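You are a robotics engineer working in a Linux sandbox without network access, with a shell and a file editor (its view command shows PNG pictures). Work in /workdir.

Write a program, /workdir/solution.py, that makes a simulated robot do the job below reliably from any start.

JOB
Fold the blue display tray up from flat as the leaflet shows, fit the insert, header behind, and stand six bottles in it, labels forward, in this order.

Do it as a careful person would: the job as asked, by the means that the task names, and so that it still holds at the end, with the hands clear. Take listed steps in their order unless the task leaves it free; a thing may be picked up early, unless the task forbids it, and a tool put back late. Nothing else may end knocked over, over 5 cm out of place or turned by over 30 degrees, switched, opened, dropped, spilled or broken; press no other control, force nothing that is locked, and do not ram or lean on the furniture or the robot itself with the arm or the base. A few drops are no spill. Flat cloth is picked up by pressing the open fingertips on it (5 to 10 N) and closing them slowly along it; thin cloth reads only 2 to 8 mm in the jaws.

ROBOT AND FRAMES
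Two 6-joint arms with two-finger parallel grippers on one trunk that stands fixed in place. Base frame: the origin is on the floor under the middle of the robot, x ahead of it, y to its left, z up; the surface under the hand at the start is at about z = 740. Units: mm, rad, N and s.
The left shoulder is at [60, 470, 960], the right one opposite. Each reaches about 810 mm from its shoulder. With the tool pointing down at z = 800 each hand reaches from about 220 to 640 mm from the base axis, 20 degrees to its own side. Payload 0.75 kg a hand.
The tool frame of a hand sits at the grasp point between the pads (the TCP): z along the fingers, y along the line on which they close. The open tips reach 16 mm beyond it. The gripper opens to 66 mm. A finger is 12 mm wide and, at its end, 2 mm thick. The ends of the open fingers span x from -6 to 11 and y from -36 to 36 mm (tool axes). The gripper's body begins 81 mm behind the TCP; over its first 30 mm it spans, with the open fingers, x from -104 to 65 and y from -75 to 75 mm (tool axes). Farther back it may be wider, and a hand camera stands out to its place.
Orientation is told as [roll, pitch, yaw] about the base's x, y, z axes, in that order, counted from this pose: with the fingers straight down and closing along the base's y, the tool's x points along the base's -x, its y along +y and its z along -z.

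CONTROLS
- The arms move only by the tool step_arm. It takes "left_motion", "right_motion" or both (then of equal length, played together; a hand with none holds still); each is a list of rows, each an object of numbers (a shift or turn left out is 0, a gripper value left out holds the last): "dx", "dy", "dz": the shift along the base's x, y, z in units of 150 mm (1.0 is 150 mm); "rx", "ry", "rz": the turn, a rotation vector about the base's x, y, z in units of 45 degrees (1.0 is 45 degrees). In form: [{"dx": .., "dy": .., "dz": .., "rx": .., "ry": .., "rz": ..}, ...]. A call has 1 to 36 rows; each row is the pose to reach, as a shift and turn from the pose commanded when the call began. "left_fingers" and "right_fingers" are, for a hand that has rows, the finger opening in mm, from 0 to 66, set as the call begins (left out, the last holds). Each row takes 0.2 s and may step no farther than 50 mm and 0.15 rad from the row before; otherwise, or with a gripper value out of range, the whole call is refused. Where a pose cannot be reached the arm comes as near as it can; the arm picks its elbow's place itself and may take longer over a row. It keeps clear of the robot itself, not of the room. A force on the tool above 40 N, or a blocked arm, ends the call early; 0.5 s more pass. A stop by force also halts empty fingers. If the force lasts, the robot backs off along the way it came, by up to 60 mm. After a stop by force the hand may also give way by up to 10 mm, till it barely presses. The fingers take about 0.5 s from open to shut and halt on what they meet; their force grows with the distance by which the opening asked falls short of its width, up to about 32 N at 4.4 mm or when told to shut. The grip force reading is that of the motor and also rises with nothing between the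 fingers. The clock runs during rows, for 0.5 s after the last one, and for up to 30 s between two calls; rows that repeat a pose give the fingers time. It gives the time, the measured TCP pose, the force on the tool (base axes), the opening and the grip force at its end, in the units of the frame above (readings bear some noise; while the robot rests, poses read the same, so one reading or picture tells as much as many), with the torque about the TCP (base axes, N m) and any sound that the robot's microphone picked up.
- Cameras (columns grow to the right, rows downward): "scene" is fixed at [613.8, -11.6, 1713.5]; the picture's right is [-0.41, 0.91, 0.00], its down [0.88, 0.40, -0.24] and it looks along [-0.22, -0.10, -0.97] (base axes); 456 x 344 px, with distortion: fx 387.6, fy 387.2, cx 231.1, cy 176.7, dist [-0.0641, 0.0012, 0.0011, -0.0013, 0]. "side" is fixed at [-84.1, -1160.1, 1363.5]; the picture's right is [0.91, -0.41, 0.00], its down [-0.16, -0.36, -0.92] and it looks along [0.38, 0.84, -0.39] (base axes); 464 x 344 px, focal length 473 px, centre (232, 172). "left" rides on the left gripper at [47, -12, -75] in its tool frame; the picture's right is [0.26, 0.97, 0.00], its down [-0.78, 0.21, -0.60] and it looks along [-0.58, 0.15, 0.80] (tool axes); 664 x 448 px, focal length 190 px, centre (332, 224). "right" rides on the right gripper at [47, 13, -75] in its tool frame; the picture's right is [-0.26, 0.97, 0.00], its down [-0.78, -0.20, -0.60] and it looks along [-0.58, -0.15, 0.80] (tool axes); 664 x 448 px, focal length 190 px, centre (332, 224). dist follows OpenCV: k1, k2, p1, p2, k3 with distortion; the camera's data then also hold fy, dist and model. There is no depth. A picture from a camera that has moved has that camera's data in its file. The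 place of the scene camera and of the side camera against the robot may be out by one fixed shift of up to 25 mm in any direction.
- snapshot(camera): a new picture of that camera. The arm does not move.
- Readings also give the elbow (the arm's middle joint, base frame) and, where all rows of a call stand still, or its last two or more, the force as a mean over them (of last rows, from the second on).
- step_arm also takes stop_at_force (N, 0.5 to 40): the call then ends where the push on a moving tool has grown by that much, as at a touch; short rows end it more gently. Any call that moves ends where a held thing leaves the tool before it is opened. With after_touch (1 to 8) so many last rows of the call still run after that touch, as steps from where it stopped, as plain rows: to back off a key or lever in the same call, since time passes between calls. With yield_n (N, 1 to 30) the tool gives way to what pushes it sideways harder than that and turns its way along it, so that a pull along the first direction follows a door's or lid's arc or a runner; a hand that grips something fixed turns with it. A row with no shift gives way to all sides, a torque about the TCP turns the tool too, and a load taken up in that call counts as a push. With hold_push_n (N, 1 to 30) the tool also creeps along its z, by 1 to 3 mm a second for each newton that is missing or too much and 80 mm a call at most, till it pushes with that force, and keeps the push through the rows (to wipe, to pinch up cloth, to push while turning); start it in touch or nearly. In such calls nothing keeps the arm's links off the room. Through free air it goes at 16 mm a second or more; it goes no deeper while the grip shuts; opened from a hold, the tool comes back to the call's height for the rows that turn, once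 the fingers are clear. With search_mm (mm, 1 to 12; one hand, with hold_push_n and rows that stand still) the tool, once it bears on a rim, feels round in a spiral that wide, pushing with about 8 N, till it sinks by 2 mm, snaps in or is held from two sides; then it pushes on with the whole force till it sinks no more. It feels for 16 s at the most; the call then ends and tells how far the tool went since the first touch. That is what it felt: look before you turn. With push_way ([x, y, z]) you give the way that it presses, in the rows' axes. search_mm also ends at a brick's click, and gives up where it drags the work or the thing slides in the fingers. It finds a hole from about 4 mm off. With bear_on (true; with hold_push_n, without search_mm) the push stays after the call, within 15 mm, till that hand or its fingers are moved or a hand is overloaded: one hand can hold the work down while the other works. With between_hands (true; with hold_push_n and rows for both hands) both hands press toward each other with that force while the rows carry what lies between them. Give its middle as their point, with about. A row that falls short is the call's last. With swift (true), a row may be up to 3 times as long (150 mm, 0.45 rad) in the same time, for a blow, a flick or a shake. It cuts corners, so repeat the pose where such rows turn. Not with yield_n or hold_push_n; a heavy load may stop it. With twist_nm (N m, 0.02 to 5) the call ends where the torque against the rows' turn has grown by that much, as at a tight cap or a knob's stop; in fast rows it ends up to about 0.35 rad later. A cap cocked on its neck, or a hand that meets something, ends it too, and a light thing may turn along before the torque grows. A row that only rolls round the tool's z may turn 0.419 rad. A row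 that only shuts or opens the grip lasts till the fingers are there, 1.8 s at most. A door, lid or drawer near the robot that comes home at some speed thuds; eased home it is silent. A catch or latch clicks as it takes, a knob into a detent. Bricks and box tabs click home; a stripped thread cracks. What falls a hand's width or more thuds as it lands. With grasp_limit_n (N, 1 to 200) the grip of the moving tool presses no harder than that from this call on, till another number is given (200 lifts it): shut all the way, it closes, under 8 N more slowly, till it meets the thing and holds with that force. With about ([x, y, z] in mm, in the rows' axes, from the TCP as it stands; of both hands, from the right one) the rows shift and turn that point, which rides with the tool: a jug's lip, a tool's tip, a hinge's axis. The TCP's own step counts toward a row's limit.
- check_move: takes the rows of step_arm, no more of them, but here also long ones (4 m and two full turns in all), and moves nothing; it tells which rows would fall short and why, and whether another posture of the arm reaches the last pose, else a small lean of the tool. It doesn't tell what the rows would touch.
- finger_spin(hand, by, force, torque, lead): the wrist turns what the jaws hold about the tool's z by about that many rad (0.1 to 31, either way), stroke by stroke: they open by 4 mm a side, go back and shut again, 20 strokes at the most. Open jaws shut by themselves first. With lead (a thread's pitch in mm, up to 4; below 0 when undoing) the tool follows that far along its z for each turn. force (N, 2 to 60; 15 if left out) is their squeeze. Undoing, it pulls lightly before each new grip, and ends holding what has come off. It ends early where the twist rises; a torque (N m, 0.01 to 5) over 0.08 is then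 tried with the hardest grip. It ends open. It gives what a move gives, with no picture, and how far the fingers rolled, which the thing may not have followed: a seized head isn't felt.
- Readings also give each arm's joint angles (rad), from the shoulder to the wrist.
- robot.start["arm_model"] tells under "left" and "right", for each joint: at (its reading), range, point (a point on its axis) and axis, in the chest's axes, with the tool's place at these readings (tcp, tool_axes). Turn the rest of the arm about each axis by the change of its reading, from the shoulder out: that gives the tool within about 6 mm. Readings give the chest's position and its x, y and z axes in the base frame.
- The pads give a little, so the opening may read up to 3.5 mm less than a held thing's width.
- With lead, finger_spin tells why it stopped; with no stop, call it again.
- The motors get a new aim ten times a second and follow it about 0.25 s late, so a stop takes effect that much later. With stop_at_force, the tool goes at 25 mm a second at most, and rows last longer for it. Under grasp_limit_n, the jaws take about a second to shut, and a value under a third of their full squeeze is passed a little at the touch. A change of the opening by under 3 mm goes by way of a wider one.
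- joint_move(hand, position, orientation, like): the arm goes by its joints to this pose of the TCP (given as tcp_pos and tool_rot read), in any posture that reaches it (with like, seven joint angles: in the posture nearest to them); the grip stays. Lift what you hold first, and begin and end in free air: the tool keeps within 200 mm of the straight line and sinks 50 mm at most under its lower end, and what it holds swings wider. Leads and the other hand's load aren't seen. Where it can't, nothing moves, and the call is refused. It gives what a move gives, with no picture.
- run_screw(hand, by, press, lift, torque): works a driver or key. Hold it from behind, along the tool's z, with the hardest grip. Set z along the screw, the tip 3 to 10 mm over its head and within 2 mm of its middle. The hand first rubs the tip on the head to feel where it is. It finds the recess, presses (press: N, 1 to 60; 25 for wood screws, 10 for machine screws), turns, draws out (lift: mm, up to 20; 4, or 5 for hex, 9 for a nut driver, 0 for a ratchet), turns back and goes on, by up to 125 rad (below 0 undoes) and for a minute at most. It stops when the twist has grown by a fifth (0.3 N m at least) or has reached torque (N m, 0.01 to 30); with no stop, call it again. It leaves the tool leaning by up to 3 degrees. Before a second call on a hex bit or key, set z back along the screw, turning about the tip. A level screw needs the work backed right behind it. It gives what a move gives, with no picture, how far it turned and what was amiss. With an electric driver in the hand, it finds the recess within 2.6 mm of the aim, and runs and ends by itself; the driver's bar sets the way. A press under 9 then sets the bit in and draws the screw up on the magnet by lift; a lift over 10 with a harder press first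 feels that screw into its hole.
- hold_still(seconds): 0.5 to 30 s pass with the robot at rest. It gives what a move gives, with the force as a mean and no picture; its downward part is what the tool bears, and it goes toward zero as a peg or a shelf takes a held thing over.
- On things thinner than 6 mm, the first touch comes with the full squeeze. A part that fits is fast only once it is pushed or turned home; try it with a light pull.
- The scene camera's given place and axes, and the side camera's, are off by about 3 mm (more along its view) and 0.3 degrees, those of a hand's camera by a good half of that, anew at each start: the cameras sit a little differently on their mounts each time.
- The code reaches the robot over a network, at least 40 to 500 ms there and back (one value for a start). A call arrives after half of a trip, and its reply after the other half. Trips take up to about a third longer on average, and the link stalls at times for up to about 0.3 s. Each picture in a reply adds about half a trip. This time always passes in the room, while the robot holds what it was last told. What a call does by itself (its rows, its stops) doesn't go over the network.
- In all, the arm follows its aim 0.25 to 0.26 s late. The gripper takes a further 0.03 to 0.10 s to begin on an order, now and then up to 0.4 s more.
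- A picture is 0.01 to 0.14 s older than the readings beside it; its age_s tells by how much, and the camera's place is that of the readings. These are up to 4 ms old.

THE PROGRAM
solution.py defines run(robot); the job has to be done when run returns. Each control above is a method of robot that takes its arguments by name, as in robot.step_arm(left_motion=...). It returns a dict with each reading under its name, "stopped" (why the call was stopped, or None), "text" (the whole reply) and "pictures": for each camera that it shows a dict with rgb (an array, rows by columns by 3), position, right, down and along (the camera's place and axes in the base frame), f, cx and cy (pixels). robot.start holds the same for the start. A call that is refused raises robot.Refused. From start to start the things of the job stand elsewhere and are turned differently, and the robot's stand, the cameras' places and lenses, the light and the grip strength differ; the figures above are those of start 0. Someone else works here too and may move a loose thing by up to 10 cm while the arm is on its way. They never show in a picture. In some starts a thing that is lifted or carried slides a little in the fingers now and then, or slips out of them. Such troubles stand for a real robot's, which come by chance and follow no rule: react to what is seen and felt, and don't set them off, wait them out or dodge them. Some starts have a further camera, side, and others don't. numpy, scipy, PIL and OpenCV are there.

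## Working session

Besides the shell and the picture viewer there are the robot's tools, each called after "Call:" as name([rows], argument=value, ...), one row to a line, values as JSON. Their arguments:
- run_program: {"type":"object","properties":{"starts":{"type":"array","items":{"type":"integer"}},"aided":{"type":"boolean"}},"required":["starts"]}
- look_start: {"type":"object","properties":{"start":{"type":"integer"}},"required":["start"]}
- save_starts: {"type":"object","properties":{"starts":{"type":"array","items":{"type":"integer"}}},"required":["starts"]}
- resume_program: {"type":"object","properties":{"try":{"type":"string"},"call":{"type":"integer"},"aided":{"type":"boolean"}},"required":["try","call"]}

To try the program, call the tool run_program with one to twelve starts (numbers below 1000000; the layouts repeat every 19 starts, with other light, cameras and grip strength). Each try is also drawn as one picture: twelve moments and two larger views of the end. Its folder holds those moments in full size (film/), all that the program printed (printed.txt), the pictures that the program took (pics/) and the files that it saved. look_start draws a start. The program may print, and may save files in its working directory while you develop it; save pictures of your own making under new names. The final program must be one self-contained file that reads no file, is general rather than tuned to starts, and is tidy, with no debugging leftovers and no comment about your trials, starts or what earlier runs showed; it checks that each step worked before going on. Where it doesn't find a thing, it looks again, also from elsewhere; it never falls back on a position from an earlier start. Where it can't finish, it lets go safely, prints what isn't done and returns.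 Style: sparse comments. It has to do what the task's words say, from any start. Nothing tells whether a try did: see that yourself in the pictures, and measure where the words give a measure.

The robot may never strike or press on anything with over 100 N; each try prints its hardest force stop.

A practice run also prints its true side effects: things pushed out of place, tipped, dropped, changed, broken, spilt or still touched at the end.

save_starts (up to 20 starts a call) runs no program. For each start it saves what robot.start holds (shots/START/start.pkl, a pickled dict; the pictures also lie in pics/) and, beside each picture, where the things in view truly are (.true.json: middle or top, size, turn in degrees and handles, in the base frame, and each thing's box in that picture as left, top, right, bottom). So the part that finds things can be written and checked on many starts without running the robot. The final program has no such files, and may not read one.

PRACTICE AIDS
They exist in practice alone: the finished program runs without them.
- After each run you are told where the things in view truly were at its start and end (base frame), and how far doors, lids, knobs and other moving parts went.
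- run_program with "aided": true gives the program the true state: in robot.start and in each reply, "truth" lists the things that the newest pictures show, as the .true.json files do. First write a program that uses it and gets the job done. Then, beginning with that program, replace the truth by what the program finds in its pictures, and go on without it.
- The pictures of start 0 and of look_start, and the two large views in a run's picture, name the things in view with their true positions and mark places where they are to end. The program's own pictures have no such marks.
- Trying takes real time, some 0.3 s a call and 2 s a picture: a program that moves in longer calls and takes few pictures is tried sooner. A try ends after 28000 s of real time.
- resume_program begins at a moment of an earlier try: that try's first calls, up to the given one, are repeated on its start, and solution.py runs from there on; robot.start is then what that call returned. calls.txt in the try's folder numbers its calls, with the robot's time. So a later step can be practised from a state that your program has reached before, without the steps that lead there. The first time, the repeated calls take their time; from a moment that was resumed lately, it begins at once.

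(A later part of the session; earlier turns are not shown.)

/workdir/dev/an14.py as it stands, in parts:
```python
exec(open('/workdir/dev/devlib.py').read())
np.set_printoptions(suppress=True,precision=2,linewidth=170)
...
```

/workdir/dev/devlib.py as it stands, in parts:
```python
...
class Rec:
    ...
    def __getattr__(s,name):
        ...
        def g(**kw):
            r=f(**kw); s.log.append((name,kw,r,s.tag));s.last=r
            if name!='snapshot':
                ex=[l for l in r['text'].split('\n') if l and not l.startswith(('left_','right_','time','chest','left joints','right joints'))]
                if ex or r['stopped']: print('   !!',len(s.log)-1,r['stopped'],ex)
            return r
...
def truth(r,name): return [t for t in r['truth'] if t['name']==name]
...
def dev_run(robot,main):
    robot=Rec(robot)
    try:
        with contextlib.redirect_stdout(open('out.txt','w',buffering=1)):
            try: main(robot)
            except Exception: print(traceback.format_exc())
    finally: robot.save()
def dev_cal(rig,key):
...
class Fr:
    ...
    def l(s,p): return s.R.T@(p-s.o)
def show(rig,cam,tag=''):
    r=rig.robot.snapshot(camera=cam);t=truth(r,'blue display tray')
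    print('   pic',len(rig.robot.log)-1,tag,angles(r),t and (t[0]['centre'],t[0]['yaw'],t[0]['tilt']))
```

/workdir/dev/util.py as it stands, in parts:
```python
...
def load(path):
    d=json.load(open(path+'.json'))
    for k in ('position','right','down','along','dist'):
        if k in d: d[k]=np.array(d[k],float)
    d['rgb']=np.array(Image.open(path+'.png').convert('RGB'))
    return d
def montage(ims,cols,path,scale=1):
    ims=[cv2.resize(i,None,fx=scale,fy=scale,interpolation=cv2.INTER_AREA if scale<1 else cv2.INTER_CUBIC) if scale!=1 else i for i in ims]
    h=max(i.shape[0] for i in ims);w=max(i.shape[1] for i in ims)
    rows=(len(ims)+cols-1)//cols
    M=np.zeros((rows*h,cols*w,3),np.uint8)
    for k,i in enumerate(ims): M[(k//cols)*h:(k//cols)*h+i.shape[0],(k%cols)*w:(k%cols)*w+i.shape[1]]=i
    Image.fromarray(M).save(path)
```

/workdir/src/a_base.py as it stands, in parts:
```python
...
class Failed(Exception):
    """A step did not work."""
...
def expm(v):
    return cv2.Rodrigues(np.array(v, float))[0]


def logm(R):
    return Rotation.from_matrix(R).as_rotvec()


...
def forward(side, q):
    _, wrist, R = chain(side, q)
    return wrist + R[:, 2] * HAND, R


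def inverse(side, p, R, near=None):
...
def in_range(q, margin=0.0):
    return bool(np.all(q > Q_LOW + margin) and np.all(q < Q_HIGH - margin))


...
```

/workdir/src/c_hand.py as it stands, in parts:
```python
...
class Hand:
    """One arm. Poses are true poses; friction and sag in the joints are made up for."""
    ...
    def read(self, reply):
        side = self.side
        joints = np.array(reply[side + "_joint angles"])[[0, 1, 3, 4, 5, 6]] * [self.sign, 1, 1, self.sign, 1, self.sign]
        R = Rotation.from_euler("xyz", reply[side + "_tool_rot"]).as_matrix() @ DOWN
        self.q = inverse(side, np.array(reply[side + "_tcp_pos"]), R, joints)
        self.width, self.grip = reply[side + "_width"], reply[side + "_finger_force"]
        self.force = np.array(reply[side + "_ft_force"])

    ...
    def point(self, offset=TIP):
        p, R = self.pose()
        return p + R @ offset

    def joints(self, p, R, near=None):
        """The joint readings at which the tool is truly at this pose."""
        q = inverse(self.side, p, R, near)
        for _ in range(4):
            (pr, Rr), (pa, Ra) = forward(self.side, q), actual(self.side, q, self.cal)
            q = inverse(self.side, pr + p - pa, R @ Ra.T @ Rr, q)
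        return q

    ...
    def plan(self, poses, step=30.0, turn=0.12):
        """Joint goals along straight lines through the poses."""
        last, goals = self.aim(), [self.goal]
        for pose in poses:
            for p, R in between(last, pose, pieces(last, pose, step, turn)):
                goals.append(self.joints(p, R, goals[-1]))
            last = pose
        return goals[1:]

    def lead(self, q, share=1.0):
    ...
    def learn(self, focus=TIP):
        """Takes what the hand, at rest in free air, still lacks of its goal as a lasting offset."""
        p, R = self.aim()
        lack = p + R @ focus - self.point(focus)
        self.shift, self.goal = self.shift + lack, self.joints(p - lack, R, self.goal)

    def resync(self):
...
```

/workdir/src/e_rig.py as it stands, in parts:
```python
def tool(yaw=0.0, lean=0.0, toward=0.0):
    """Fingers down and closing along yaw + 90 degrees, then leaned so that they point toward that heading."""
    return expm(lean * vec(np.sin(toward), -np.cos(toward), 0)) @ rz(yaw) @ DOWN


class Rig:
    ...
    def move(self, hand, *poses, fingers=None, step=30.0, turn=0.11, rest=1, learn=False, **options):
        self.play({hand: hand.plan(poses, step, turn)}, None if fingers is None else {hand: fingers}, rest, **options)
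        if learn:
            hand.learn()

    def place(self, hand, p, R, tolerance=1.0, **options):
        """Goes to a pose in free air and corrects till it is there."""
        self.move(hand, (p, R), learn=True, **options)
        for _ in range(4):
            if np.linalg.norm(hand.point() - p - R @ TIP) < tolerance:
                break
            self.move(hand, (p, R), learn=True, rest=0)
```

```bash
cd /workdir; python3 - <<'E'
import re
s=open('src/c_hand.py').read()
s=s.replace("""                goals.append(self.joints(p, R, goals[-1]))
""","""                goals.append(self.joints(p, R, goals[-1]))
                if not in_range(goals[-1], -0.03):
                    raise Failed(f"the {self.side} arm cannot reach {np.round(p)}")
""")
s=s.replace("""        self.shift, self.goal = self.shift + lack, self.joints(p - lack, R, self.goal)
""","""        if np.linalg.norm(lack) < 25:
            self.shift, self.goal = self.shift + lack, self.joints(p - lack, R, self.goal)
""")
open('src/c_hand.py','w').write(s)
s=open('dev/devlib.py').read()
s=s.replace("'right joints'))]","'right joints','stops so far'))]")
s=s.replace("print('   !!',len(s.log)-1,r['stopped'],ex)","print('   !!',len(s.log)-1,r['stopped'],[e[:230] for e in ex])\n                if 'out of reach' in r['text']: raise RuntimeError('reach')")
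s+='''
def fingertip(s,w): return vec(4,s*w/2,16)
def rep(rig,F,h,tag=''):
    print(tag,'tips',F.l(h.point(fingertip(1,h.width))),F.l(h.point(fingertip(-1,h.width))),'w',h.width,h.grip,'F',F.R.T@h.force,brief(rig.reply))
def brief(r):
    t=truth(r,'blue display tray')
    return ' '.join('%s=%.0f'%(''.join(w[0] for w in t['name'].split()[3:]),t['now']) for t in r['truth'] if abs(t.get('now',0))>.5)+(' @%s %s t%s'%(t[0]['centre'],t[0]['yaw'],t[0]['tilt']) if t else '')
def sheet(path,ids=None,cam=None,scale=1,cols=3,crop=None):
    sys.path.insert(0,'/workdir/dev');from util import montage
    L=pickle.load(open(path+'/log.pkl','rb'));ims=[]
    for i,(n,kw,r,t) in enumerate(L):
        if n=='snapshot' and (ids is None or i in ids) and (cam is None or kw['camera']==cam):
            im=np.array(r['pictures'][kw['camera']]['rgb'])
            if crop: im=im[crop[1]:crop[3],crop[0]:crop[2]].copy()
            cv2.putText(im,str(i),(3,16),0,.55,(255,0,0),2);ims.append(im)
    montage(ims,cols,'/workdir/pics/sheet.png',scale)
'''
open('dev/devlib.py','w').write(s)
E
cat > sheet <<'E'
#!/usr/bin/env python3
exec(open('/workdir/dev/devlib.py').read())
import argparse
a=argparse.ArgumentParser();a.add_argument('ids',nargs='*',type=int);a.add_argument('-r');a.add_argument('-s',type=float,default=1);a.add_argument('-c',type=int,default=3);a.add_argument('-x');a.add_argument('-m');a=a.parse_args()
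d=sorted(glob.glob('/workdir/runs/'+(a.r or '')+'*'))[-1]
sheet(d,a.ids or None,a.m,a.s,a.c,a.x and eval(a.x))
E
chmod +x sheet
cat > solution.py <<'E'
exec(open('/workdir/dev/devlib.py').read())
def run(robot): dev_run(robot,main)
def main(robot):
    rig=Rig(robot);L,R=rig.hands
    pose=dev_cal(rig,3);F=Fr(pose)
    rig.move(L,(vec(330,330,1000),DOWN))
    R0=tool(F.yaw+np.pi);ax=F.R[:,0]
    def at(y,z,roll,w,x=20):
        Rr=expm(-ax*roll)@R0
        return F.w(x,y,z)-Rr@fingertip(-1,w),Rr
    w=58
    rig.move(R,at(-52,60,-.023,w),fingers=w,learn=True)
    rig.place(R,*at(-52,8,-.023,w));rep(rig,F,R,'hover');show(rig,'right')
    for z in (3,1.6,0.5,-.5):
        rig.move(R,at(-52,z,-.023,w));rep(rig,F,R,z)
    for w in (54,50):
        rig.move(R,at(-52,-.5,-.023,w),fingers=w,rest=3);rep(rig,F,R,w)
    show(rig,'right')
    for roll,w in ((.05,50),(.15,50),(.3,46),(.3,40),(.3,30),(.2,15),(0,6)):
        rig.move(R,at(-52,-.5,roll,w),fingers=w,rest=2,turn=.04);rep(rig,F,R,(roll,w));show(rig,'right')
    rig.move(R,at(-52,5,0,6),fingers=50,rest=3);show(rig,'right')
    rig.move(R,at(-52,80,0,50),rest=3);show(rig,'right')
E
```

```text
(no output)
```

Call:
run_program(starts=[3], aided=true)

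```text
start 3: the program ran to its end; ended at 32 s after 33 calls; force stops 0; side effects: none; picture: runs/009_start3/film.png
truly, at the start (base frame, mm): blue display tray middle [487.0, -71.0, 741.0], turned -87.0 degrees; white display insert middle [516.0, -433.0, 802.0], turned 2.0 degrees; syrup bottle middle [324.0, 217.0, 788.0], turned -32.0 degrees; syrup bottle middle [388.0, 225.0, 788.0], turned -173.0 degrees; syrup bottle middle [580.0, 168.0, 788.0], turned -96.0 degrees; syrup bottle middle [357.0, 319.0, 788.0], turned 163.0 degrees; syrup bottle middle [515.0, 201.0, 788.0], turned -149.0 degrees; syrup bottle middle [532.0, 288.0, 788.0], turned 38.0 degrees; blue display tray front wall middle [404.0, -74.0, 741.0], turned to -0.0 degrees (shut 90.0, open 0.0); blue display tray left front ear middle [401.0, 39.0, 741.0], turned to -0.0 degrees (shut 90.0, open 0.0); blue display tray right front ear middle [411.0, -188.0, 741.0], turned to 0.0 degrees (shut 90.0, open 0.0); blue display tray left inner wall middle [479.0, 95.0, 741.0], turned to -0.0 degrees (shut 90.0, open 0.0); blue display tray left outer wall middle [481.0, 44.0, 741.0], turned to 0.0 degrees (shut 90.0, open 0.0); blue display tray left wall top middle [480.0, 70.0, 741.0], turned to -0.0 degrees (shut 90.0, open 0.0); blue display tray right outer wall middle [492.0, -185.0, 741.0], turned to 0.0 degrees (shut 90.0, open 0.0); blue display tray right wall top middle [493.0, -211.0, 741.0], turned to -0.0 degrees (shut 90.0, open 0.0)
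truly, at the end (base frame, mm): blue display tray middle [490.0, -67.0, 741.0], turned -87.0 degrees; white display insert middle [516.0, -433.0, 802.0], turned 2.0 degrees; syrup bottle middle [324.0, 217.0, 788.0], turned -32.0 degrees; syrup bottle middle [388.0, 225.0, 788.0], turned -173.0 degrees; syrup bottle middle [580.0, 168.0, 788.0], turned -96.0 degrees; syrup bottle middle [357.0, 319.0, 788.0], turned 163.0 degrees; syrup bottle middle [515.0, 201.0, 788.0], turned -149.0 degrees; syrup bottle middle [532.0, 288.0, 788.0], turned 38.0 degrees; blue display tray front wall middle [408.0, -72.0, 741.0], turned to -0.0 degrees (shut 90.0, open 0.0); blue display tray right front ear middle [416.0, -186.0, 741.0], turned to 0.1 degrees (shut 90.0, open 0.0); blue display tray right outer wall middle [497.0, -182.0, 741.0], turned to 0.0 degrees (shut 90.0, open 0.0); blue display tray left front ear middle [403.0, 42.0, 741.0], turned to 0.1 degrees (shut 90.0, open 0.0); blue display tray right wall top middle [498.0, -207.0, 741.0], turned to -0.0 degrees (shut 90.0, open 0.0); blue display tray left outer wall middle [483.0, 47.0, 741.0], turned to 0.0 degrees (shut 90.0, open 0.0); blue display tray right inner wall middle [500.0, -233.0, 741.0], turned to -0.0 degrees (shut 90.0, open 0.0); blue display tray back wall middle [572.0, -63.0, 741.0], turned to 0.0 degrees (shut 90.0, open 0.0)
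truly, parts that move: blue display tray front wall turns from 90 (shut) to 0 (open) degrees: -0 at the start, -0 to 0.1 on the way, -0 at the end; blue display tray left front ear turns from 90 (shut) to 0 (open) degrees: -0 at the start, -0 to 0.1 on the way, 0.1 at the end; blue display tray right front ear turns from 90 (shut) to 0 (open) degrees: 0 at the start, 0 to 0.1 on the way, 0.1 at the end; blue display tray left inner wall turns from 90 (shut) to 0 (open) degrees: -0 at the start, -0 to -0 on the way, -0 at the end; blue display tray left outer wall turns from 90 (shut) to 0 (open) degrees: 0 at the start, 0 to 0 on the way, 0 at the end; blue display tray left wall top turns from 90 (shut) to 0 (open) degrees: -0 at the start, -0 to -0 on the way, -0 at the end; blue display tray right outer wall turns from 90 (shut) to 0 (open) degrees: 0 at the start, 0 to 0 on the way, 0 at the end; blue display tray right wall top turns from 90 (shut) to 0 (open) degrees: -0 at the start, -0 to -0 on the way, -0 at the end
```

```bash
cd /workdir; ./o; ./sheet -s 0.6
```

```text
== /workdir/runs/009_start3
hover tips [  18.  -108.7    6.6] [ 18.  -50.8   8.2] w 58.0 0.0 F [-2.3  2.3  0.8]  @[487.0, -71.0, 741.0] -87.0 t0
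   pic 8  fw=-0 rfe=0 lfe=-0 row=0 rwt=-0 low=0 bw=-0 riw=-0 ([487.0, -71.0, 741.0], -87.0, 0)
3 tips [  20.7 -111.2    1. ] [ 20.5 -53.3   2.4] w 57.9 0.2 F [ 0.6 -0.2  3.1]  @[487.0, -71.0, 741.0] -87.0 t0
1.6 tips [  20.7 -110.7    0.7] [ 20.5 -53.3   2.2] w 57.4 0.1 F [-2.8  1.3  9.1]  @[487.0, -71.0, 741.0] -87.0 t0
0.5 tips [  20.7 -110.6    0.7] [ 20.5 -53.2   2.2] w 57.4 0.0 F [-0.6 -0.4 10.4]  @[487.0, -71.0, 741.0] -87.0 t0
-0.5 tips [  20.7 -110.6    0.7] [ 20.5 -53.2   2.2] w 57.4 0.1 F [0.  0.4 8.9]  @[487.0, -70.0, 741.0] -87.0 t0
54 tips [  20.4 -107.6    0.8] [ 20.2 -53.8   2.4] w 53.8 0.1 F [ 2.7 -4.3  5.1]  @[486.0, -70.0, 741.0] -87.0 t0
50 tips [  20.1 -105.5    0.7] [ 19.8 -54.5   2.1] w 51.0 0.8 F [ 4.  -5.6  4.8]  @[486.0, -70.0, 741.0] -87.0 t0
   pic 15  fw=0 rfe=0 row=0 lfe=0 rwt=-0 low=0 bw=-0 riw=-0 ([486.0, -70.0, 741.0], -87.0, 0)
(0.05, 50) tips [  19.8 -104.5    4.5] [ 19.5 -54.1   2.2] w 50.5 0.0 F [ 4.  -4.8  4.3]  @[487.0, -70.0, 741.0] -87.0 t0
   pic 17  fw=0 rfe=0 row=0 lfe=0 rwt=-0 low=0 bw=-0 riw=-0 ([487.0, -70.0, 741.0], -87.0, 0)
(0.15, 50) tips [  19.8 -103.8    9.6] [ 19.5 -54.1   2.5] w 50.2 0.1 F [ 3.7 -4.9  4.9]  @[487.0, -70.0, 741.0] -87.0 t0
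   pic 19  fw=0 rfe=0 row=0 lfe=0 rwt=-0 low=0 bw=-0 riw=-0 ([487.0, -70.0, 741.0], -87.0, 0)
(0.3, 46) tips [ 19.6 -99.4  16.5] [ 19.  -55.6   3.2] w 45.8 0.1 F [ 4.3 -6.5  3.4]  @[486.0, -69.0, 741.0] -87.0 t0
   pic 21  fw=0 rfe=0 row=0 lfe=0 rwt=-0 low=0 bw=-0 riw=-0 ([486.0, -69.0, 741.0], -87.0, 0)
(0.3, 40) tips [ 19.2 -93.2  14.6] [ 18.7 -55.7   3. ] w 39.2 0.0 F [ 5.1 -7.6  3.5]  @[487.0, -69.0, 741.0] -87.0 t0
   pic 23  fw=0 rfe=0 row=0 lfe=0 rwt=-0 low=0 bw=-0 riw=-0 ([487.0, -69.0, 741.0], -87.0, 0)
(0.3, 30) tips [ 18.8 -85.3  11.6] [ 18.5 -57.5   3.1] w 29.1 0.2 F [ 4.7 -7.8  5.4]  @[488.0, -68.0, 741.0] -87.0 t0
   pic 25  fw=0 rfe=0 row=0 lfe=0 rwt=-0 low=0 bw=-0 riw=-0 ([488.0, -68.0, 741.0], -87.0, 0)
(0.2, 15) tips [ 20.  -71.4   5.8] [ 19.8 -56.7   2.8] w 15.0 0.1 F [-6.   5.1  1.6]  @[492.0, -68.0, 741.0] -87.0 t0
   pic 27  fw=0 rfe=0 row=0 lfe=0 rwt=-0 low=0 bw=-0 riw=-0 ([492.0, -68.0, 741.0], -87.0, 0)
(0, 6) tips [ 19.5 -60.8   2.4] [ 19.4 -54.8   2.4] w 6.0 0.1 F [-3.9  2.9  0.1]  @[495.0, -67.0, 741.0] -87.0 t0
   pic 29  fw=0 rfe=0 row=0 lfe=0 rwt=-0 low=0 bw=-0 riw=-0 ([495.0, -67.0, 741.0], -87.0, 0)
   pic 31  fw=-0 rfe=0 row=0 lfe=0 rwt=-0 bw=0 low=0 riw=-0 ([490.0, -67.0, 741.0], -87.0, 0)
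   pic 33  fw=-0 rfe=0 row=0 lfe=0 rwt=-0 low=0 riw=-0 bw=0 ([490.0, -67.0, 741.0], -87.0, 0)
```

View /workdir/pics/sheet.png

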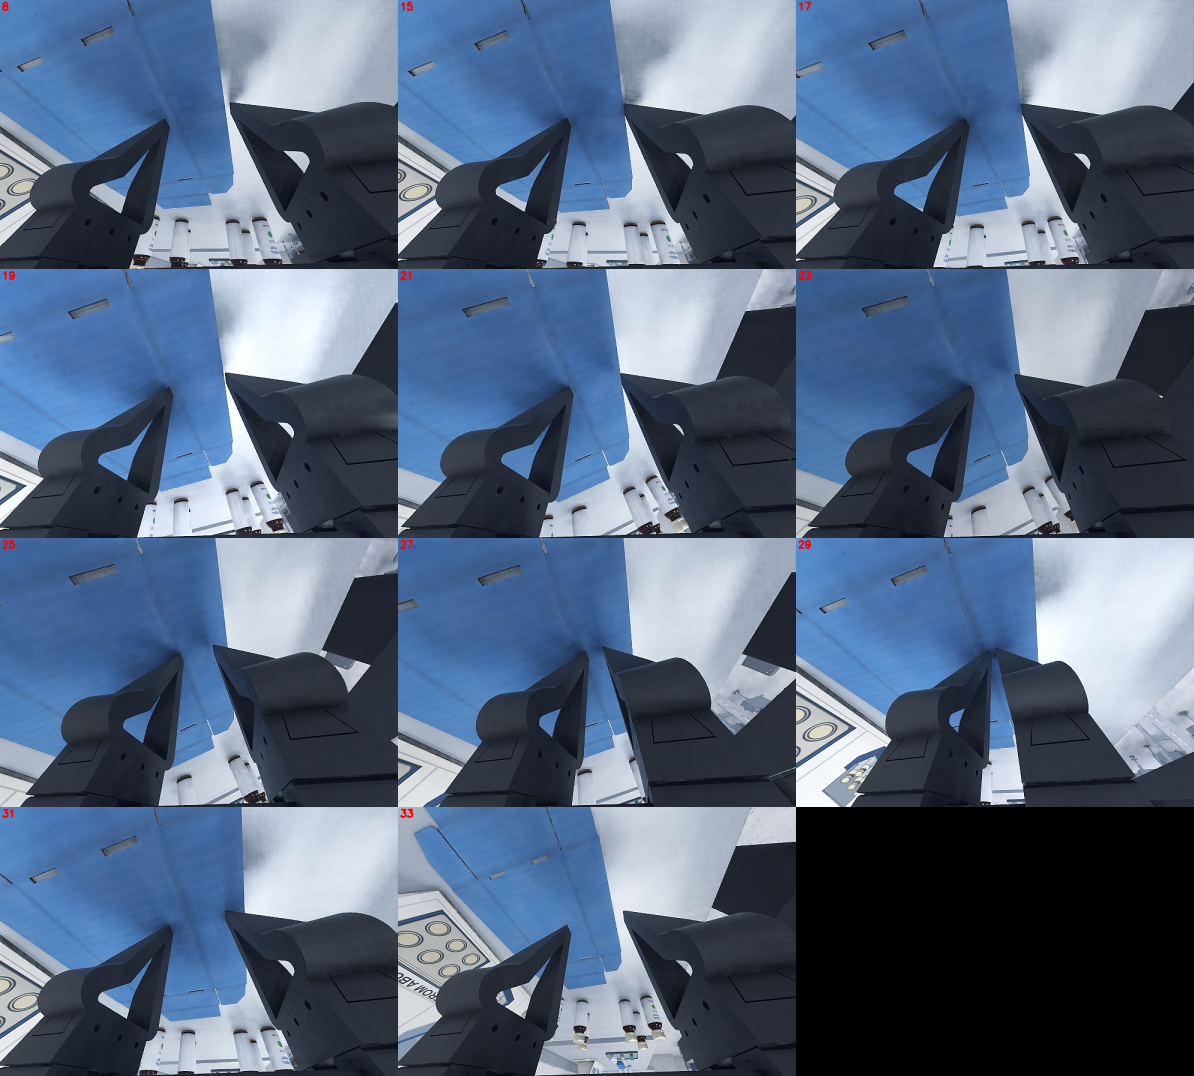

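```bash
cd /workdir; cat > solution.py <<'E'
exec(open('/workdir/dev/devlib.py').read())
def run(robot): dev_run(robot,main)
def main(robot):
    rig=Rig(robot);L,R=rig.hands
    pose=dev_cal(rig,3);F=Fr(pose)
    rig.move(L,(vec(330,330,1000),DOWN))
    R0=tool(F.yaw+np.pi);ax=F.R[:,0]
    def at(y,z,roll,w,x=20):
        Rr=expm(-ax*roll)@R0
        return F.w(x,y,z)-Rr@fingertip(-1,w),Rr
    w=66;y=-42
    rig.move(R,at(y,60,-.02,w),fingers=w,learn=True)
    rig.place(R,*at(y,8,-.02,w));rep(rig,F,R,'hover')
    for z in (1.6,-2):
        rig.move(R,at(y,z,-.02,w));rep(rig,F,R,z)
    for w in (60,56):
        rig.move(R,at(y,-2,-.02,60),fingers=w,rest=3);rep(rig,F,R,w)
    show(rig,'right')
    for roll,w in ((.03,56),(.08,56),(.15,53),(.3,46),(.3,40),(.3,30),(.2,15),(0,6)):
        rig.move(R,at(y,-2,roll,w),fingers=w,rest=2,turn=.02);rep(rig,F,R,(roll,w));show(rig,'right')
        if roll==.15 and 'fw' not in brief(rig.reply): break
    rig.move(R,at(y,5,0,w),fingers=60,rest=3);show(rig,'right')
    rig.move(R,at(y,80,0,w),rest=3);show(rig,'right')
E
sed -i 's/^def show(rig,cam,tag=.*/def show(rig,cam,tag=""):\n    r=rig.robot.snapshot(camera=cam);print("   pic",len(rig.robot.log)-1,tag,brief(r))\ndef show_(rig,cam,tag=""):/' dev/devlib.py
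```

```text
(no output)
```

Call:
run_program(starts=[3], aided=true)

```text
start 3: the program ran to its end; ended at 32 s after 29 calls; force stops 0; side effects: none; picture: runs/010_start3/film.png
truly, at the start (base frame, mm): blue display tray middle [487.0, -71.0, 741.0], turned -87.0 degrees; white display insert middle [516.0, -433.0, 802.0], turned 2.0 degrees; syrup bottle middle [324.0, 217.0, 788.0], turned -32.0 degrees; syrup bottle middle [388.0, 225.0, 788.0], turned -173.0 degrees; syrup bottle middle [580.0, 168.0, 788.0], turned -96.0 degrees; syrup bottle middle [357.0, 319.0, 788.0], turned 163.0 degrees; syrup bottle middle [515.0, 201.0, 788.0], turned -149.0 degrees; syrup bottle middle [532.0, 288.0, 788.0], turned 38.0 degrees; blue display tray front wall middle [404.0, -74.0, 741.0], turned to -0.0 degrees (shut 90.0, open 0.0); blue display tray left front ear middle [401.0, 39.0, 741.0], turned to -0.0 degrees (shut 90.0, open 0.0); blue display tray right front ear middle [411.0, -188.0, 741.0], turned to 0.0 degrees (shut 90.0, open 0.0); blue display tray left inner wall middle [479.0, 95.0, 741.0], turned to -0.0 degrees (shut 90.0, open 0.0); blue display tray left outer wall middle [481.0, 44.0, 741.0], turned to 0.0 degrees (shut 90.0, open 0.0); blue display tray left wall top middle [480.0, 70.0, 741.0], turned to -0.0 degrees (shut 90.0, open 0.0); blue display tray right outer wall middle [492.0, -185.0, 741.0], turned to 0.0 degrees (shut 90.0, open 0.0); blue display tray right wall top middle [493.0, -211.0, 741.0], turned to -0.0 degrees (shut 90.0, open 0.0)
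truly, at the end (base frame, mm): blue display tray middle [497.0, -65.0, 741.0], turned -87.0 degrees; white display insert middle [516.0, -433.0, 802.0], turned 2.0 degrees; syrup bottle middle [324.0, 217.0, 788.0], turned -32.0 degrees; syrup bottle middle [388.0, 225.0, 788.0], turned -173.0 degrees; syrup bottle middle [580.0, 168.0, 788.0], turned -96.0 degrees; syrup bottle middle [357.0, 319.0, 788.0], turned 163.0 degrees; syrup bottle middle [515.0, 201.0, 788.0], turned -149.0 degrees; syrup bottle middle [532.0, 288.0, 788.0], turned 38.0 degrees; blue display tray front wall middle [415.0, -69.0, 741.0], turned to 0.0 degrees (shut 90.0, open 0.0); blue display tray right front ear middle [422.0, -183.0, 741.0], turned to 0.1 degrees (shut 90.0, open 0.0); blue display tray right outer wall middle [503.0, -179.0, 741.0], turned to 0.0 degrees (shut 90.0, open 0.0); blue display tray right wall top middle [504.0, -205.0, 741.0], turned to -0.0 degrees (shut 90.0, open 0.0); blue display tray left front ear middle [411.0, 45.0, 741.0], turned to 0.1 degrees (shut 90.0, open 0.0); blue display tray back wall middle [579.0, -61.0, 741.0], turned to 0.0 degrees (shut 90.0, open 0.0); blue display tray left outer wall middle [491.0, 49.0, 741.0], turned to 0.0 degrees (shut 90.0, open 0.0); blue display tray right inner wall middle [506.0, -230.0, 741.0], turned to -0.0 degrees (shut 90.0, open 0.0)
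truly, parts that move: blue display tray front wall turns from 90 (shut) to 0 (open) degrees: -0 at the start, -0 to 1.2 on the way, 0 at the end; blue display tray left front ear turns from 90 (shut) to 0 (open) degrees: -0 at the start, -0 to 0.1 on the way, 0.1 at the end; blue display tray right front ear turns from 90 (shut) to 0 (open) degrees: 0 at the start, 0 to 0.1 on the way, 0.1 at the end; blue display tray left inner wall turns from 90 (shut) to 0 (open) degrees: -0 at the start, -0 to -0 on the way, -0 at the end; blue display tray left outer wall turns from 90 (shut) to 0 (open) degrees: 0 at the start, 0 to 0.1 on the way, 0 at the end; blue display tray left wall top turns from 90 (shut) to 0 (open) degrees: -0 at the start, -0 to -0 on the way, -0 at the end; blue display tray right outer wall turns from 90 (shut) to 0 (open) degrees: 0 at the start, 0 to 0.2 on the way, 0 at the end; blue display tray right wall top turns from 90 (shut) to 0 (open) degrees: -0 at the start, -0 to -0 on the way, -0 at the end
```

```bash
cd /workdir; ./o; ./sheet -s 0.6
```

```text
== /workdir/runs/010_start3
hover tips [  19.7 -107.6    6.8] [ 19.8 -41.6   7.8] w 66.0 0.1 F [-2.2  3.1 -2. ]  @[487.0, -71.0, 741.0] -87.0 t0
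1.6 tips [  19.  -108.1    2.5] [ 19.  -42.1   3.9] w 66.0 0.1 F [-0.6  0.5  1.8]  @[487.0, -71.0, 741.0] -87.0 t0
-2 tips [  19.2 -108.2    0.9] [ 19.2 -42.5   2.3] w 65.7 0.2 F [ 2.5 -1.5  7.3]  @[487.0, -70.0, 741.0] -87.0 t0
60 tips [  16.5 -101.5    0.9] [ 15.7 -41.5   2.4] w 60.0 0.5 F [ 4.3 -6.   6.7]  @[490.0, -67.0, 741.0] -87.0 t0
56 tips [  16.2 -100.     0.9] [ 15.6 -42.3   2.4] w 57.7 6.1 F [ 2.  -3.4  6.6]  @[491.0, -67.0, 741.0] -87.0 t0
   pic 9   @[491.0, -67.0, 741.0] -87.0 t0
(0.03, 56) tips [ 15.6 -98.3   3.9] [ 15.2 -42.7   2.5] w 55.6 0.0 F [ 4.7 -6.7  7.3] fw=1 @[492.0, -67.0, 741.0] -87.0 t0
   pic 11  fw=1 @[492.0, -67.0, 741.0] -87.0 t0
(0.08, 56) tips [ 15.5 -98.2   6.2] [ 15.  -42.7   2.5] w 55.6 0.0 F [ 2.7 -4.4  4.7] fw=1 @[492.0, -67.0, 741.0] -87.0 t0
   pic 13  fw=1 @[492.0, -67.0, 741.0] -87.0 t0
(0.15, 53) tips [ 16.1 -95.9  10.4] [ 15.6 -44.2   2.8] w 52.3 0.1 F [ 3.5 -6.   4.5] fw=1 @[491.0, -67.0, 741.0] -87.0 t0
   pic 15  fw=1 @[491.0, -67.0, 741.0] -87.0 t0
(0.3, 46) tips [ 15.6 -88.7  16.3] [ 15.1 -45.7   2.9] w 45.1 0.1 F [ 6.  -7.1  5.2] fw=1 @[491.0, -66.0, 741.0] -87.0 t0
   pic 17  fw=1 @[491.0, -66.0, 741.0] -87.0 t0
(0.3, 40) tips [ 15.4 -83.6  14.5] [ 14.8 -46.1   2.8] w 39.3 0.0 F [ 4.4 -8.8  5.6] fw=1 @[491.0, -66.0, 741.0] -87.0 t0
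   pic 19  fw=1 @[491.0, -66.0, 741.0] -87.0 t0
(0.3, 30) tips [ 15.3 -73.5  11.7] [ 14.8 -46.    3.2] w 28.8 0.1 F [ 5.1 -8.   5.4] fw=1 @[491.0, -65.0, 741.0] -87.0 t0
   pic 21  fw=1 @[491.0, -65.0, 741.0] -87.0 t0
(0.2, 15) tips [ 16.3 -58.5   5.6] [ 16.2 -44.6   2.7] w 14.2 0.0 F [-2.8  2.2  1.9] fw=1 @[496.0, -65.0, 741.0] -87.0 t0
   pic 23  fw=1 @[496.0, -65.0, 741.0] -87.0 t0
(0, 6) tips [ 15.8 -49.4   2.5] [ 15.7 -44.    2.5] w 5.4 0.1 F [-2.9  1.3  2.2] fw=1 @[498.0, -65.0, 741.0] -87.0 t0
   pic 25  fw=1 @[498.0, -65.0, 741.0] -87.0 t0
   pic 27   @[497.0, -65.0, 741.0] -87.0 t0
   pic 29   @[497.0, -65.0, 741.0] -87.0 t0
```

```bash
cd /workdir; ./sheet 9 11 13 -s 4 -x "(340,140,440,230)"
```

```text
(no output)
```

View /workdir/pics/sheet.png

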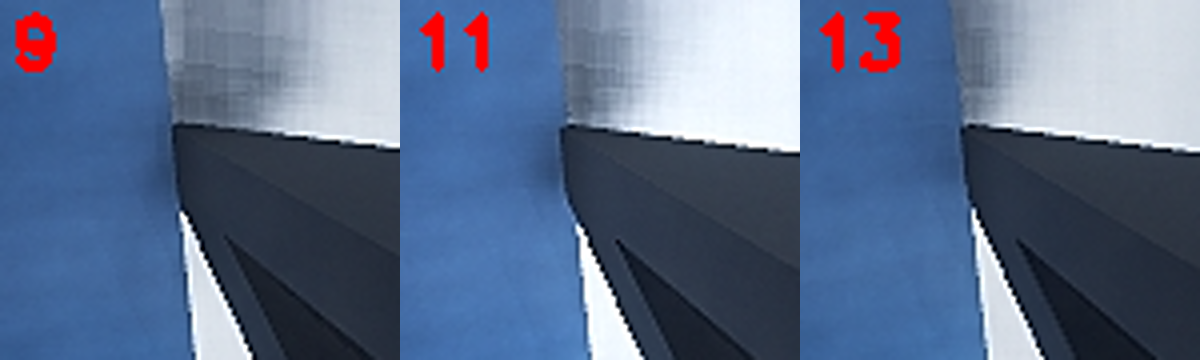

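```bash
cd /workdir; cat >> dev/devlib.py <<'E'
def ang(r,name):
    t=truth(r,'blue display tray '+name)
    return t[0]['now'] if t else None
E
cat > solution.py <<'E'
exec(open('/workdir/dev/devlib.py').read())
def run(robot): dev_run(robot,main)
def main(robot):
    rig=Rig(robot);L,R=rig.hands
    pose=dev_cal(rig,3);F=Fr(pose)
    rig.move(R,(vec(330,-230,950),DOWN))
    Rl=tool(-.85,.4,-.85);p=F.w(-65,20,0)
    rig.move(L,(p+[0,0,200],Rl),fingers=0);rig.place(L,p+[0,0,12]-Rl@TIP,Rl)
    for z in (4,1,-2,-5,-8):
        rig.move(L,(p+[0,0,z]-Rl@TIP,Rl));print('L',z,F.l(L.point()),L.force)
        if L.force[2]>11: break
    hd=F.yaw+np.pi/2;w=40
    for lean in (.12,.35,.6,.85):
        Rr=tool(hd+np.pi/2,lean,hd);tip=fingertip(1,w)
        def at(y,z): return F.w(50,y,z)-Rr@tip,Rr
        rig.move(R,at(-120,50),fingers=w,learn=True)
        rig.place(R,*at(-113,8));show(rig,'right',lean)
        for y,z in ((-113,2),(-113,-1),(-108,-1),(-105,-1),(-103,-1),(-103,.5),(-103,2),(-103,3.5),(-102,6),(-101,10),(-100,15)):
            rig.move(R,at(y,z),step=3);print(lean,y,z,F.l(R.point(tip)),R.width,F.R.T@R.force,ang(rig.reply,'front wall'),truth(rig.reply,'blue display tray')[0]['centre'])
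            if z==15 or (y,z)==(-103,-1): show(rig,'right')
        rig.move(R,at(-125,15));print('released',ang(rig.reply,'front wall'))
        if ang(rig.reply,'front wall')>3: break
E
```

```text
(no output)
```

Call:
run_program(starts=[3], aided=true)

```text
start 3: the program ran to its end; ended at 90 s after 90 calls; force stops 0; side effects: dp tray is still touched; picture: runs/011_start3/film.png
truly, at the start (base frame, mm): blue display tray middle [487.0, -71.0, 741.0], turned -87.0 degrees; white display insert middle [516.0, -433.0, 802.0], turned 2.0 degrees; syrup bottle middle [324.0, 217.0, 788.0], turned -32.0 degrees; syrup bottle middle [388.0, 225.0, 788.0], turned -173.0 degrees; syrup bottle middle [580.0, 168.0, 788.0], turned -96.0 degrees; syrup bottle middle [357.0, 319.0, 788.0], turned 163.0 degrees; syrup bottle middle [515.0, 201.0, 788.0], turned -149.0 degrees; syrup bottle middle [532.0, 288.0, 788.0], turned 38.0 degrees; blue display tray front wall middle [404.0, -74.0, 741.0], turned to -0.0 degrees (shut 90.0, open 0.0); blue display tray left front ear middle [401.0, 39.0, 741.0], turned to -0.0 degrees (shut 90.0, open 0.0); blue display tray right front ear middle [411.0, -188.0, 741.0], turned to 0.0 degrees (shut 90.0, open 0.0); blue display tray left inner wall middle [479.0, 95.0, 741.0], turned to -0.0 degrees (shut 90.0, open 0.0); blue display tray left outer wall middle [481.0, 44.0, 741.0], turned to 0.0 degrees (shut 90.0, open 0.0); blue display tray left wall top middle [480.0, 70.0, 741.0], turned to -0.0 degrees (shut 90.0, open 0.0); blue display tray right outer wall middle [492.0, -185.0, 741.0], turned to 0.0 degrees (shut 90.0, open 0.0); blue display tray right wall top middle [493.0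, -211.0, 741.0], turned to -0.0 degrees (shut 90.0, open 0.0)
truly, at the end (base frame, mm): blue display tray middle [489.0, -75.0, 741.0], turned -87.0 degrees; white display insert middle [516.0, -433.0, 802.0], turned 2.0 degrees; syrup bottle middle [324.0, 217.0, 788.0], turned -32.0 degrees; syrup bottle middle [388.0, 225.0, 788.0], turned -173.0 degrees; syrup bottle middle [580.0, 168.0, 788.0], turned -96.0 degrees; syrup bottle middle [357.0, 319.0, 788.0], turned 163.0 degrees; syrup bottle middle [515.0, 201.0, 788.0], turned -149.0 degrees; syrup bottle middle [532.0, 288.0, 788.0], turned 38.0 degrees; blue display tray left outer wall middle [484.0, 40.0, 741.0], turned to 0.0 degrees (shut 90.0, open 0.0); blue display tray front wall middle [407.0, -78.0, 741.0], turned to 0.1 degrees (shut 90.0, open 0.0); blue display tray left wall top middle [483.0, 65.0, 741.0], turned to -0.0 degrees (shut 90.0, open 0.0); blue display tray left back ear middle [565.0, 43.0, 741.0], turned to 0.0 degrees (shut 90.0, open 0.0); blue display tray back wall middle [571.0, -71.0, 741.0], turned to 0.0 degrees (shut 90.0, open 0.0); blue display tray right front ear middle [414.0, -192.0, 741.0], turned to -0.0 degrees (shut 90.0, open 0.0); blue display tray left inner wall middle [482.0, 91.0, 741.0], turned to -0.0 degrees (shut 90.0, open 0.0); blue display tray left front ear middle [404.0, 35.0, 741.0], turned to 0.0 degrees (shut 90.0, open 0.0)
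truly, parts that move: blue display tray front wall turns from 90 (shut) to 0 (open) degrees: -0 at the start, -0 to 0.1 on the way, 0.1 at the end; blue display tray left front ear turns from 90 (shut) to 0 (open) degrees: -0 at the start, -0 to -0 on the way, 0 at the end; blue display tray right front ear turns from 90 (shut) to 0 (open) degrees: 0 at the start, 0 to 0 on the way, -0 at the end; blue display tray left inner wall turns from 90 (shut) to 0 (open) degrees: -0 at the start, -0 to -0 on the way, -0 at the end; blue display tray left outer wall turns from 90 (shut) to 0 (open) degrees: 0 at the start, 0 to 0 on the way, 0 at the end; blue display tray left wall top turns from 90 (shut) to 0 (open) degrees: -0 at the start, -0 to -0 on the way, -0 at the end; blue display tray right outer wall turns from 90 (shut) to 0 (open) degrees: 0 at the start, 0 to 0 on the way, 0 at the end; blue display tray right wall top turns from 90 (shut) to 0 (open) degrees: -0 at the start, -0 to -0 on the way, -0 at the end
```

```bash
cd /workdir; ./o; ./sheet -s 0.6
```

```text
== /workdir/runs/011_start3
L 4 [-64.9  19.8   4.6] [-0.5  1.7  2.5]
L 1 [-63.3  20.4   4.5] [-1.2  0.1  2.1]
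L -2 [-62.6  21.4   4.5] [-3.8  5.3  4.3]
L -5 [-62.   21.8   4.4] [-4.7  5.7  5.2]
L -8 [-60.4  22.8   4.4] [-0.4  1.2  5.6]
   pic 17 0.12  @[489.0, -74.0, 741.0] -87.0 t0
0.12 -113 2 [  49.1 -113.7    2.7] 39.9 [-0.9  1.2  1.8] 0.1 [489.0, -74.0, 741.0]
0.12 -113 -1 [  49.3 -113.7    0.6] 39.9 [ 0.7 -1.1  5.5] 0.1 [489.0, -74.0, 741.0]
0.12 -108 -1 [  48.9 -113.     0.8] 40.5 [ 5.4 -6.4  5.7] 0.1 [489.0, -74.0, 741.0]
0.12 -105 -1 [  48.2 -111.2    0.4] 40.5 [ 6.4 -8.   5.9] 0.1 [489.0, -74.0, 741.0]
0.12 -103 -1 [  47.9 -106.7    0.2] 40.3 [ 2.3 -4.1  2.4] 0.1 [489.0, -74.0, 741.0]
   pic 23   @[489.0, -74.0, 741.0] -87.0 t0
0.12 -103 0.5 [  49.2 -105.3    0.8] 40.0 [-0.  -0.7 -2.4] 0.1 [489.0, -74.0, 741.0]
0.12 -103 2 [  49.5 -105.6    1.1] 40.0 [ 0.3 -1.1 -2.5] 0.1 [489.0, -74.0, 741.0]
0.12 -103 3.5 [  49.1 -105.3    2.8] 40.0 [-0.8 -0.4 -3.3] 0.1 [489.0, -74.0, 741.0]
0.12 -102 6 [  48.5 -104.3    5. ] 40.0 [ 0.9 -1.  -2.8] 0.1 [489.0, -74.0, 741.0]
0.12 -101 10 [  49.5 -102.1    8.6] 40.0 [ 0.1 -0.1 -3.2] 0.1 [489.0, -74.0, 741.0]
0.12 -100 15 [  49.4 -101.8   14.3] 40.0 [ 1.  -0.6 -2.9] 0.1 [489.0, -74.0, 741.0]
   pic 30   @[489.0, -74.0, 741.0] -87.0 t0
released 0.1
   pic 37 0.35  @[489.0, -74.0, 741.0] -87.0 t0
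0.35 -113 2 [  49.  -111.9    2.9] 40.0 [-1.6  1.   1.5] 0.1 [489.0, -74.0, 741.0]
0.35 -113 -1 [  49.6 -112.5    1. ] 40.0 [ 0.8 -1.2  5.2] 0.1 [489.0, -74.0, 741.0]
0.35 -108 -1 [  49.5 -111.8    1.1] 40.5 [ 3.9 -8.5  8.8] 0.1 [489.0, -74.0, 741.0]
0.35 -105 -1 [  48.3 -109.6    0.9] 40.4 [ 4.8 -7.2  6.5] 0.1 [489.0, -74.0, 741.0]
0.35 -103 -1 [  48.  -107.6    1.2] 40.4 [ 4.1 -7.   4.6] 0.1 [489.0, -74.0, 741.0]
   pic 43   @[489.0, -74.0, 741.0] -87.0 t0
0.35 -103 0.5 [  50.9 -102.6    2.2] 39.9 [ 2.2 -1.2 -1.2] 0.1 [489.0, -74.0, 741.0]
0.35 -103 2 [  50.7 -102.3    2.6] 39.9 [-0.8  0.3 -2.5] 0.1 [489.0, -74.0, 741.0]
0.35 -103 3.5 [  50.1 -102.3    3.9] 39.9 [-0.7  0.2 -2.2] 0.1 [489.0, -74.0, 741.0]
0.35 -102 6 [  50.  -102.5    5.6] 39.9 [ 0.3 -0.1 -2. ] 0.1 [489.0, -74.0, 741.0]
0.35 -101 10 [  50.5 -101.4    9.9] 39.9 [ 0.3 -1.3 -2.1] 0.1 [489.0, -74.0, 741.0]
0.35 -100 15 [  50.3 -101.2   15.4] 39.9 [ 0.3 -1.3 -2.5] 0.1 [489.0, -74.0, 741.0]
   pic 50   @[489.0, -74.0, 741.0] -87.0 t0
released 0.1
   pic 55 0.6  @[489.0, -74.0, 741.0] -87.0 t0
0.6 -113 2 [  49.2 -111.6    4.3] 39.9 [ 1.2 -0.9  1.8] 0.1 [489.0, -74.0, 741.0]
0.6 -113 -1 [  49.7 -112.     1.4] 39.9 [ 3.5 -2.4  3.2] 0.1 [489.0, -74.0, 741.0]
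0.6 -108 -1 [  48.4 -110.3    1.6] 40.0 [ 3.7 -4.7  3.5] 0.1 [489.0, -74.0, 741.0]
0.6 -105 -1 [  47.2 -108.6    1.6] 40.0 [ 3.5 -5.1  5.1] 0.1 [489.0, -74.0, 741.0]
0.6 -103 -1 [  46.5 -106.7    1.4] 40.0 [ 3.3 -6.3  4.8] 0.1 [489.0, -74.0, 741.0]
   pic 61   @[489.0, -74.0, 741.0] -87.0 t0
0.6 -103 0.5 [  49.5 -102.6    2. ] 39.7 [-0.4  0.  -1.8] 0.1 [489.0, -74.0, 741.0]
0.6 -103 2 [  51.1 -103.2    2.3] 39.7 [-2.1  0.3 -2. ] 0.1 [489.0, -74.0, 741.0]
0.6 -103 3.5 [  49.8 -103.     5. ] 39.7 [-1.5  1.  -2.2] 0.1 [489.0, -74.0, 741.0]
0.6 -102 6 [  49.5 -100.9    8.2] 39.7 [ 0.   0.1 -2.2] 0.1 [489.0, -74.0, 741.0]
0.6 -101 10 [  48.8 -100.3   11.4] 39.7 [ 0.8  0.1 -2.2] 0.1 [489.0, -74.0, 741.0]
0.6 -100 15 [  48.8 -100.    17.2] 39.7 [-0.2  0.4 -3.2] 0.1 [489.0, -75.0, 741.0]
   pic 68   @[489.0, -75.0, 741.0] -87.0 t0
released 0.1
   pic 76 0.85  @[489.0, -75.0, 741.0] -87.0 t0
0.85 -113 2 [  48.9 -112.8    2.1] 40.1 [ 4.5 -4.7  6.3] 0.1 [489.0, -75.0, 741.0]
0.85 -113 -1 [  48.8 -112.7    2. ] 40.0 [ 7.7 -8.2 10.6] 0.1 [489.0, -75.0, 741.0]
0.85 -108 -1 [  46.6 -111.4    1.8] 39.6 [  9.6 -10.4  12.8] 0.1 [489.0, -75.0, 741.0]
0.85 -105 -1 [  45.  -109.8    1.8] 39.6 [  8.4 -11.7  13.3] 0.1 [489.0, -75.0, 741.0]
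0.85 -103 -1 [  42.9 -108.     2. ] 39.7 [  7.1 -11.8  12.2] 0.1 [489.0, -75.0, 741.0]
   pic 82   @[489.0, -75.0, 741.0] -87.0 t0
0.85 -103 0.5 [  42.8 -107.9    2.1] 39.8 [-0.4 -3.7  1.5] 0.1 [489.0, -75.0, 741.0]
0.85 -103 2 [  48.5 -102.4    2.2] 40.3 [ 0.1 -1.2 -1.4] 0.1 [489.0, -75.0, 741.0]
0.85 -103 3.5 [  48.5 -102.3    2.3] 40.3 [-2.7  1.1 -3.3] 0.1 [489.0, -75.0, 741.0]
0.85 -102 6 [  48.3 -102.5    4.2] 40.3 [-1.5  1.2 -2.3] 0.1 [489.0, -75.0, 741.0]
0.85 -101 10 [  47.8 -102.3    6.8] 40.3 [-0.9  0.7 -2.9] 0.1 [489.0, -75.0, 741.0]
0.85 -100 15 [ 47.2 -99.5  14.1] 40.3 [-2.9  1.6 -2.8] 0.1 [489.0, -75.0, 741.0]
   pic 89   @[489.0, -75.0, 741.0] -87.0 t0
released 0.1
```

```bash
cd /workdir; cat > dev/an15.py <<'E'
exec(open('/workdir/dev/devlib.py').read())
np.set_printoptions(suppress=True,precision=2,linewidth=170)
def jac(side,q):
    p,R=forward(side,q);J=[]
    for d in np.eye(6)*1e-6:
        p2,R2=forward(side,q+d);J.append(np.r_[(p2-p)/1e-3,logm(R2@R.T)/1e-6])
    return np.array(J).T
class RB: pass
run,side,a,b=sys.argv[1:5]
L=pickle.load(open(run+'/log.pkl','rb'))
rb=RB();rb.start=L[0][2]
h=Hand(rb,side);cmd=h.command
for i,(n,kw,r,t) in enumerate(L):
    if n!='step_arm':continue
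    if side+'_motion' in kw:
        m=kw[side+'_motion'][-1]
        cmd=(cmd[0]+150*vec(m['dx'],m['dy'],m['dz']),expm(vec(m['rx'],m['ry'],m['rz'])*np.pi/4)@cmd[1])
    h.read(r);qc=inverse(side,*cmd,h.q)
    if int(a)<=i<=int(b):print(i,np.round((qc-h.q)*1e3).astype(int),jac(side,h.q).T@np.r_[r[side+'_ft_force'],r[side+'_ft_torque']],np.round(r[side+'_tcp_pos'],1))
E
python3 dev/an15.py runs/011_start3 left 2 20;python3 dev/an15.py runs/011_start3 right 74 88
```

```text
2 [ -4 -26  10  -1 -14   0] [ 0.21  0.74  1.85  0.03  1.79 -0.04] [504.   -7.1 941.9]
3 [ -4  -6 -21  -1  12  -3] [-0.16 -0.8  -0.74 -0.11 -0.33 -0.05] [501.4  -2.1 768.6]
4 [ -7 -11 -20   4   1 -14] [0.11 0.47 1.52 0.07 1.11 0.03] [502.9  -3.8 770.8]
5 [ -7 -38   1   4  -8 -14] [ 0.05 -0.33 -1.51  0.01 -1.17 -0.01] [501.9  -2.9 768.2]
6 [ -7 -37 -18   1   1 -12] [0.32 1.06 0.65 0.1  0.15 0.04] [502.1  -3.  768.5]
7 [ -8 -39 -15   2   4 -14] [ 0.48  0.53 -0.75  0.12 -0.78  0.02] [502.2  -3.6 768.7]
8 [ -7 -14  -7   0   6 -12] [ 0.49 -1.33 -0.45  0.13  0.06  0.03] [501.4  -3.5 761.9]
9 [ -6 -11 -10  -1   5  -8] [-0.61 -1.11 -0.41 -0.12  0.07  0.06] [502.   -5.  761.8]
10 [ -7  -9 -11  -2  -1  -5] [ 0.49 -1.46  0.43  0.14  0.87  0.05] [503.   -5.6 761.8]
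11 [ -6  -5 -10  -2  -5  -4] [ 0.24 -1.81  0.42  0.14  1.01  0.07] [503.4  -6.1 761.7]
12 [ -6  -1 -12  -4   2   0] [ 0.35 -3.3  -1.56  0.05 -0.15 -0.01] [504.4  -7.5 761.7]
13 [ -6  -1 -13  -3   5  -2] [ 0.44 -3.43 -1.46  0.11 -0.02 -0.  ] [504.5  -7.8 761.5]
14 [ -6  -1 -13  -3   5  -2] [ 0.42 -4.27 -1.92  0.06 -0.12 -0.01] [504.5  -7.8 761.5]
15 [ -6  -1 -13  -3   5  -2] [ 0.74 -4.7  -2.16  0.16 -0.21  0.01] [504.5  -7.8 761.5]
16 [ -6  -1 -13  -3   5  -2] [ 0.89 -4.16 -1.87  0.13 -0.12 -0.02] [504.5  -7.8 761.5]
18 [ -6  -1 -13  -3   5  -2] [ 0.06 -4.33 -2.11 -0.03 -0.28 -0.04] [504.5  -7.8 761.6]
19 [ -6  -1 -12  -3   5  -2] [ 0.21 -3.88 -1.76  0.02 -0.12 -0.02] [504.6  -7.8 761.5]
20 [ -6  -1 -12  -3   5  -2] [ 0.15 -3.41 -1.51  0.03 -0.1   0.  ] [504.6  -7.8 761.5]
74 [  9 -27  -3   5   7   5] [ 0.47  0.54 -0.67 -0.24 -0.55 -0.05] [ 384.1 -120.9  775.8]
75 [  7 -22 -16  -3   8   3] [-0.03  1.54  1.27  0.41 -0.35  0.02] [ 381.8 -121.2  775.4]
77 [ -3  -6 -20   1   0  -1] [-0.06 -1.59  1.12  0.37  0.89 -0.03] [ 383.3 -118.8  770. ]
78 [ -3   2 -21  -6   0   9] [ 0.13 -2.55  2.04  0.62  1.31 -0.12] [ 383.4 -118.7  769.9]
79 [-15   1 -25  -2  -7  -5] [ 0.12 -3.1   2.55  0.84  1.62 -0.05] [ 384.4 -116.4  769.7]
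80 [-19   1 -25   0  -6  -6] [ 1.02 -3.49  2.18  0.69  1.44 -0.06] [ 385.9 -114.7  769.7]
81 [-20   0 -22   1  -2  -4] [ 1.49 -3.16  2.05  0.66  1.12 -0.07] [ 387.6 -112.6  769.8]
83 [-18 -25 -11   0   4   7] [ 1.37 -0.42  0.22  0.1  -0.26  0.03] [ 387.9 -112.5  769.9]
84 [ -1 -28  -3   4   5   0] [ 0.31  0.8   0.62  0.23 -0.24  0.03] [ 393.7 -118.   770. ]
85 [  0 -32  -2   8   6  -4] [ 0.62  0.97 -0.37 -0.1  -0.66  0.02] [ 393.8 -118.   770.1]
86 [ -4 -33  -8   6   3  -5] [ 0.16  0.65 -0.27 -0.09 -0.32  0.01] [ 393.6 -117.8  772. ]
87 [ -6 -37  -5   8   2 -12] [ 0.05  1.07  0.18  0.06 -0.35  0.04] [ 393.8 -117.4  774.6]
88 [ -3 -33  -2  13   3 -16] [ 0.5   0.69 -0.62 -0.19 -0.52  0.  ] [ 396.4 -116.9  781.9]
```

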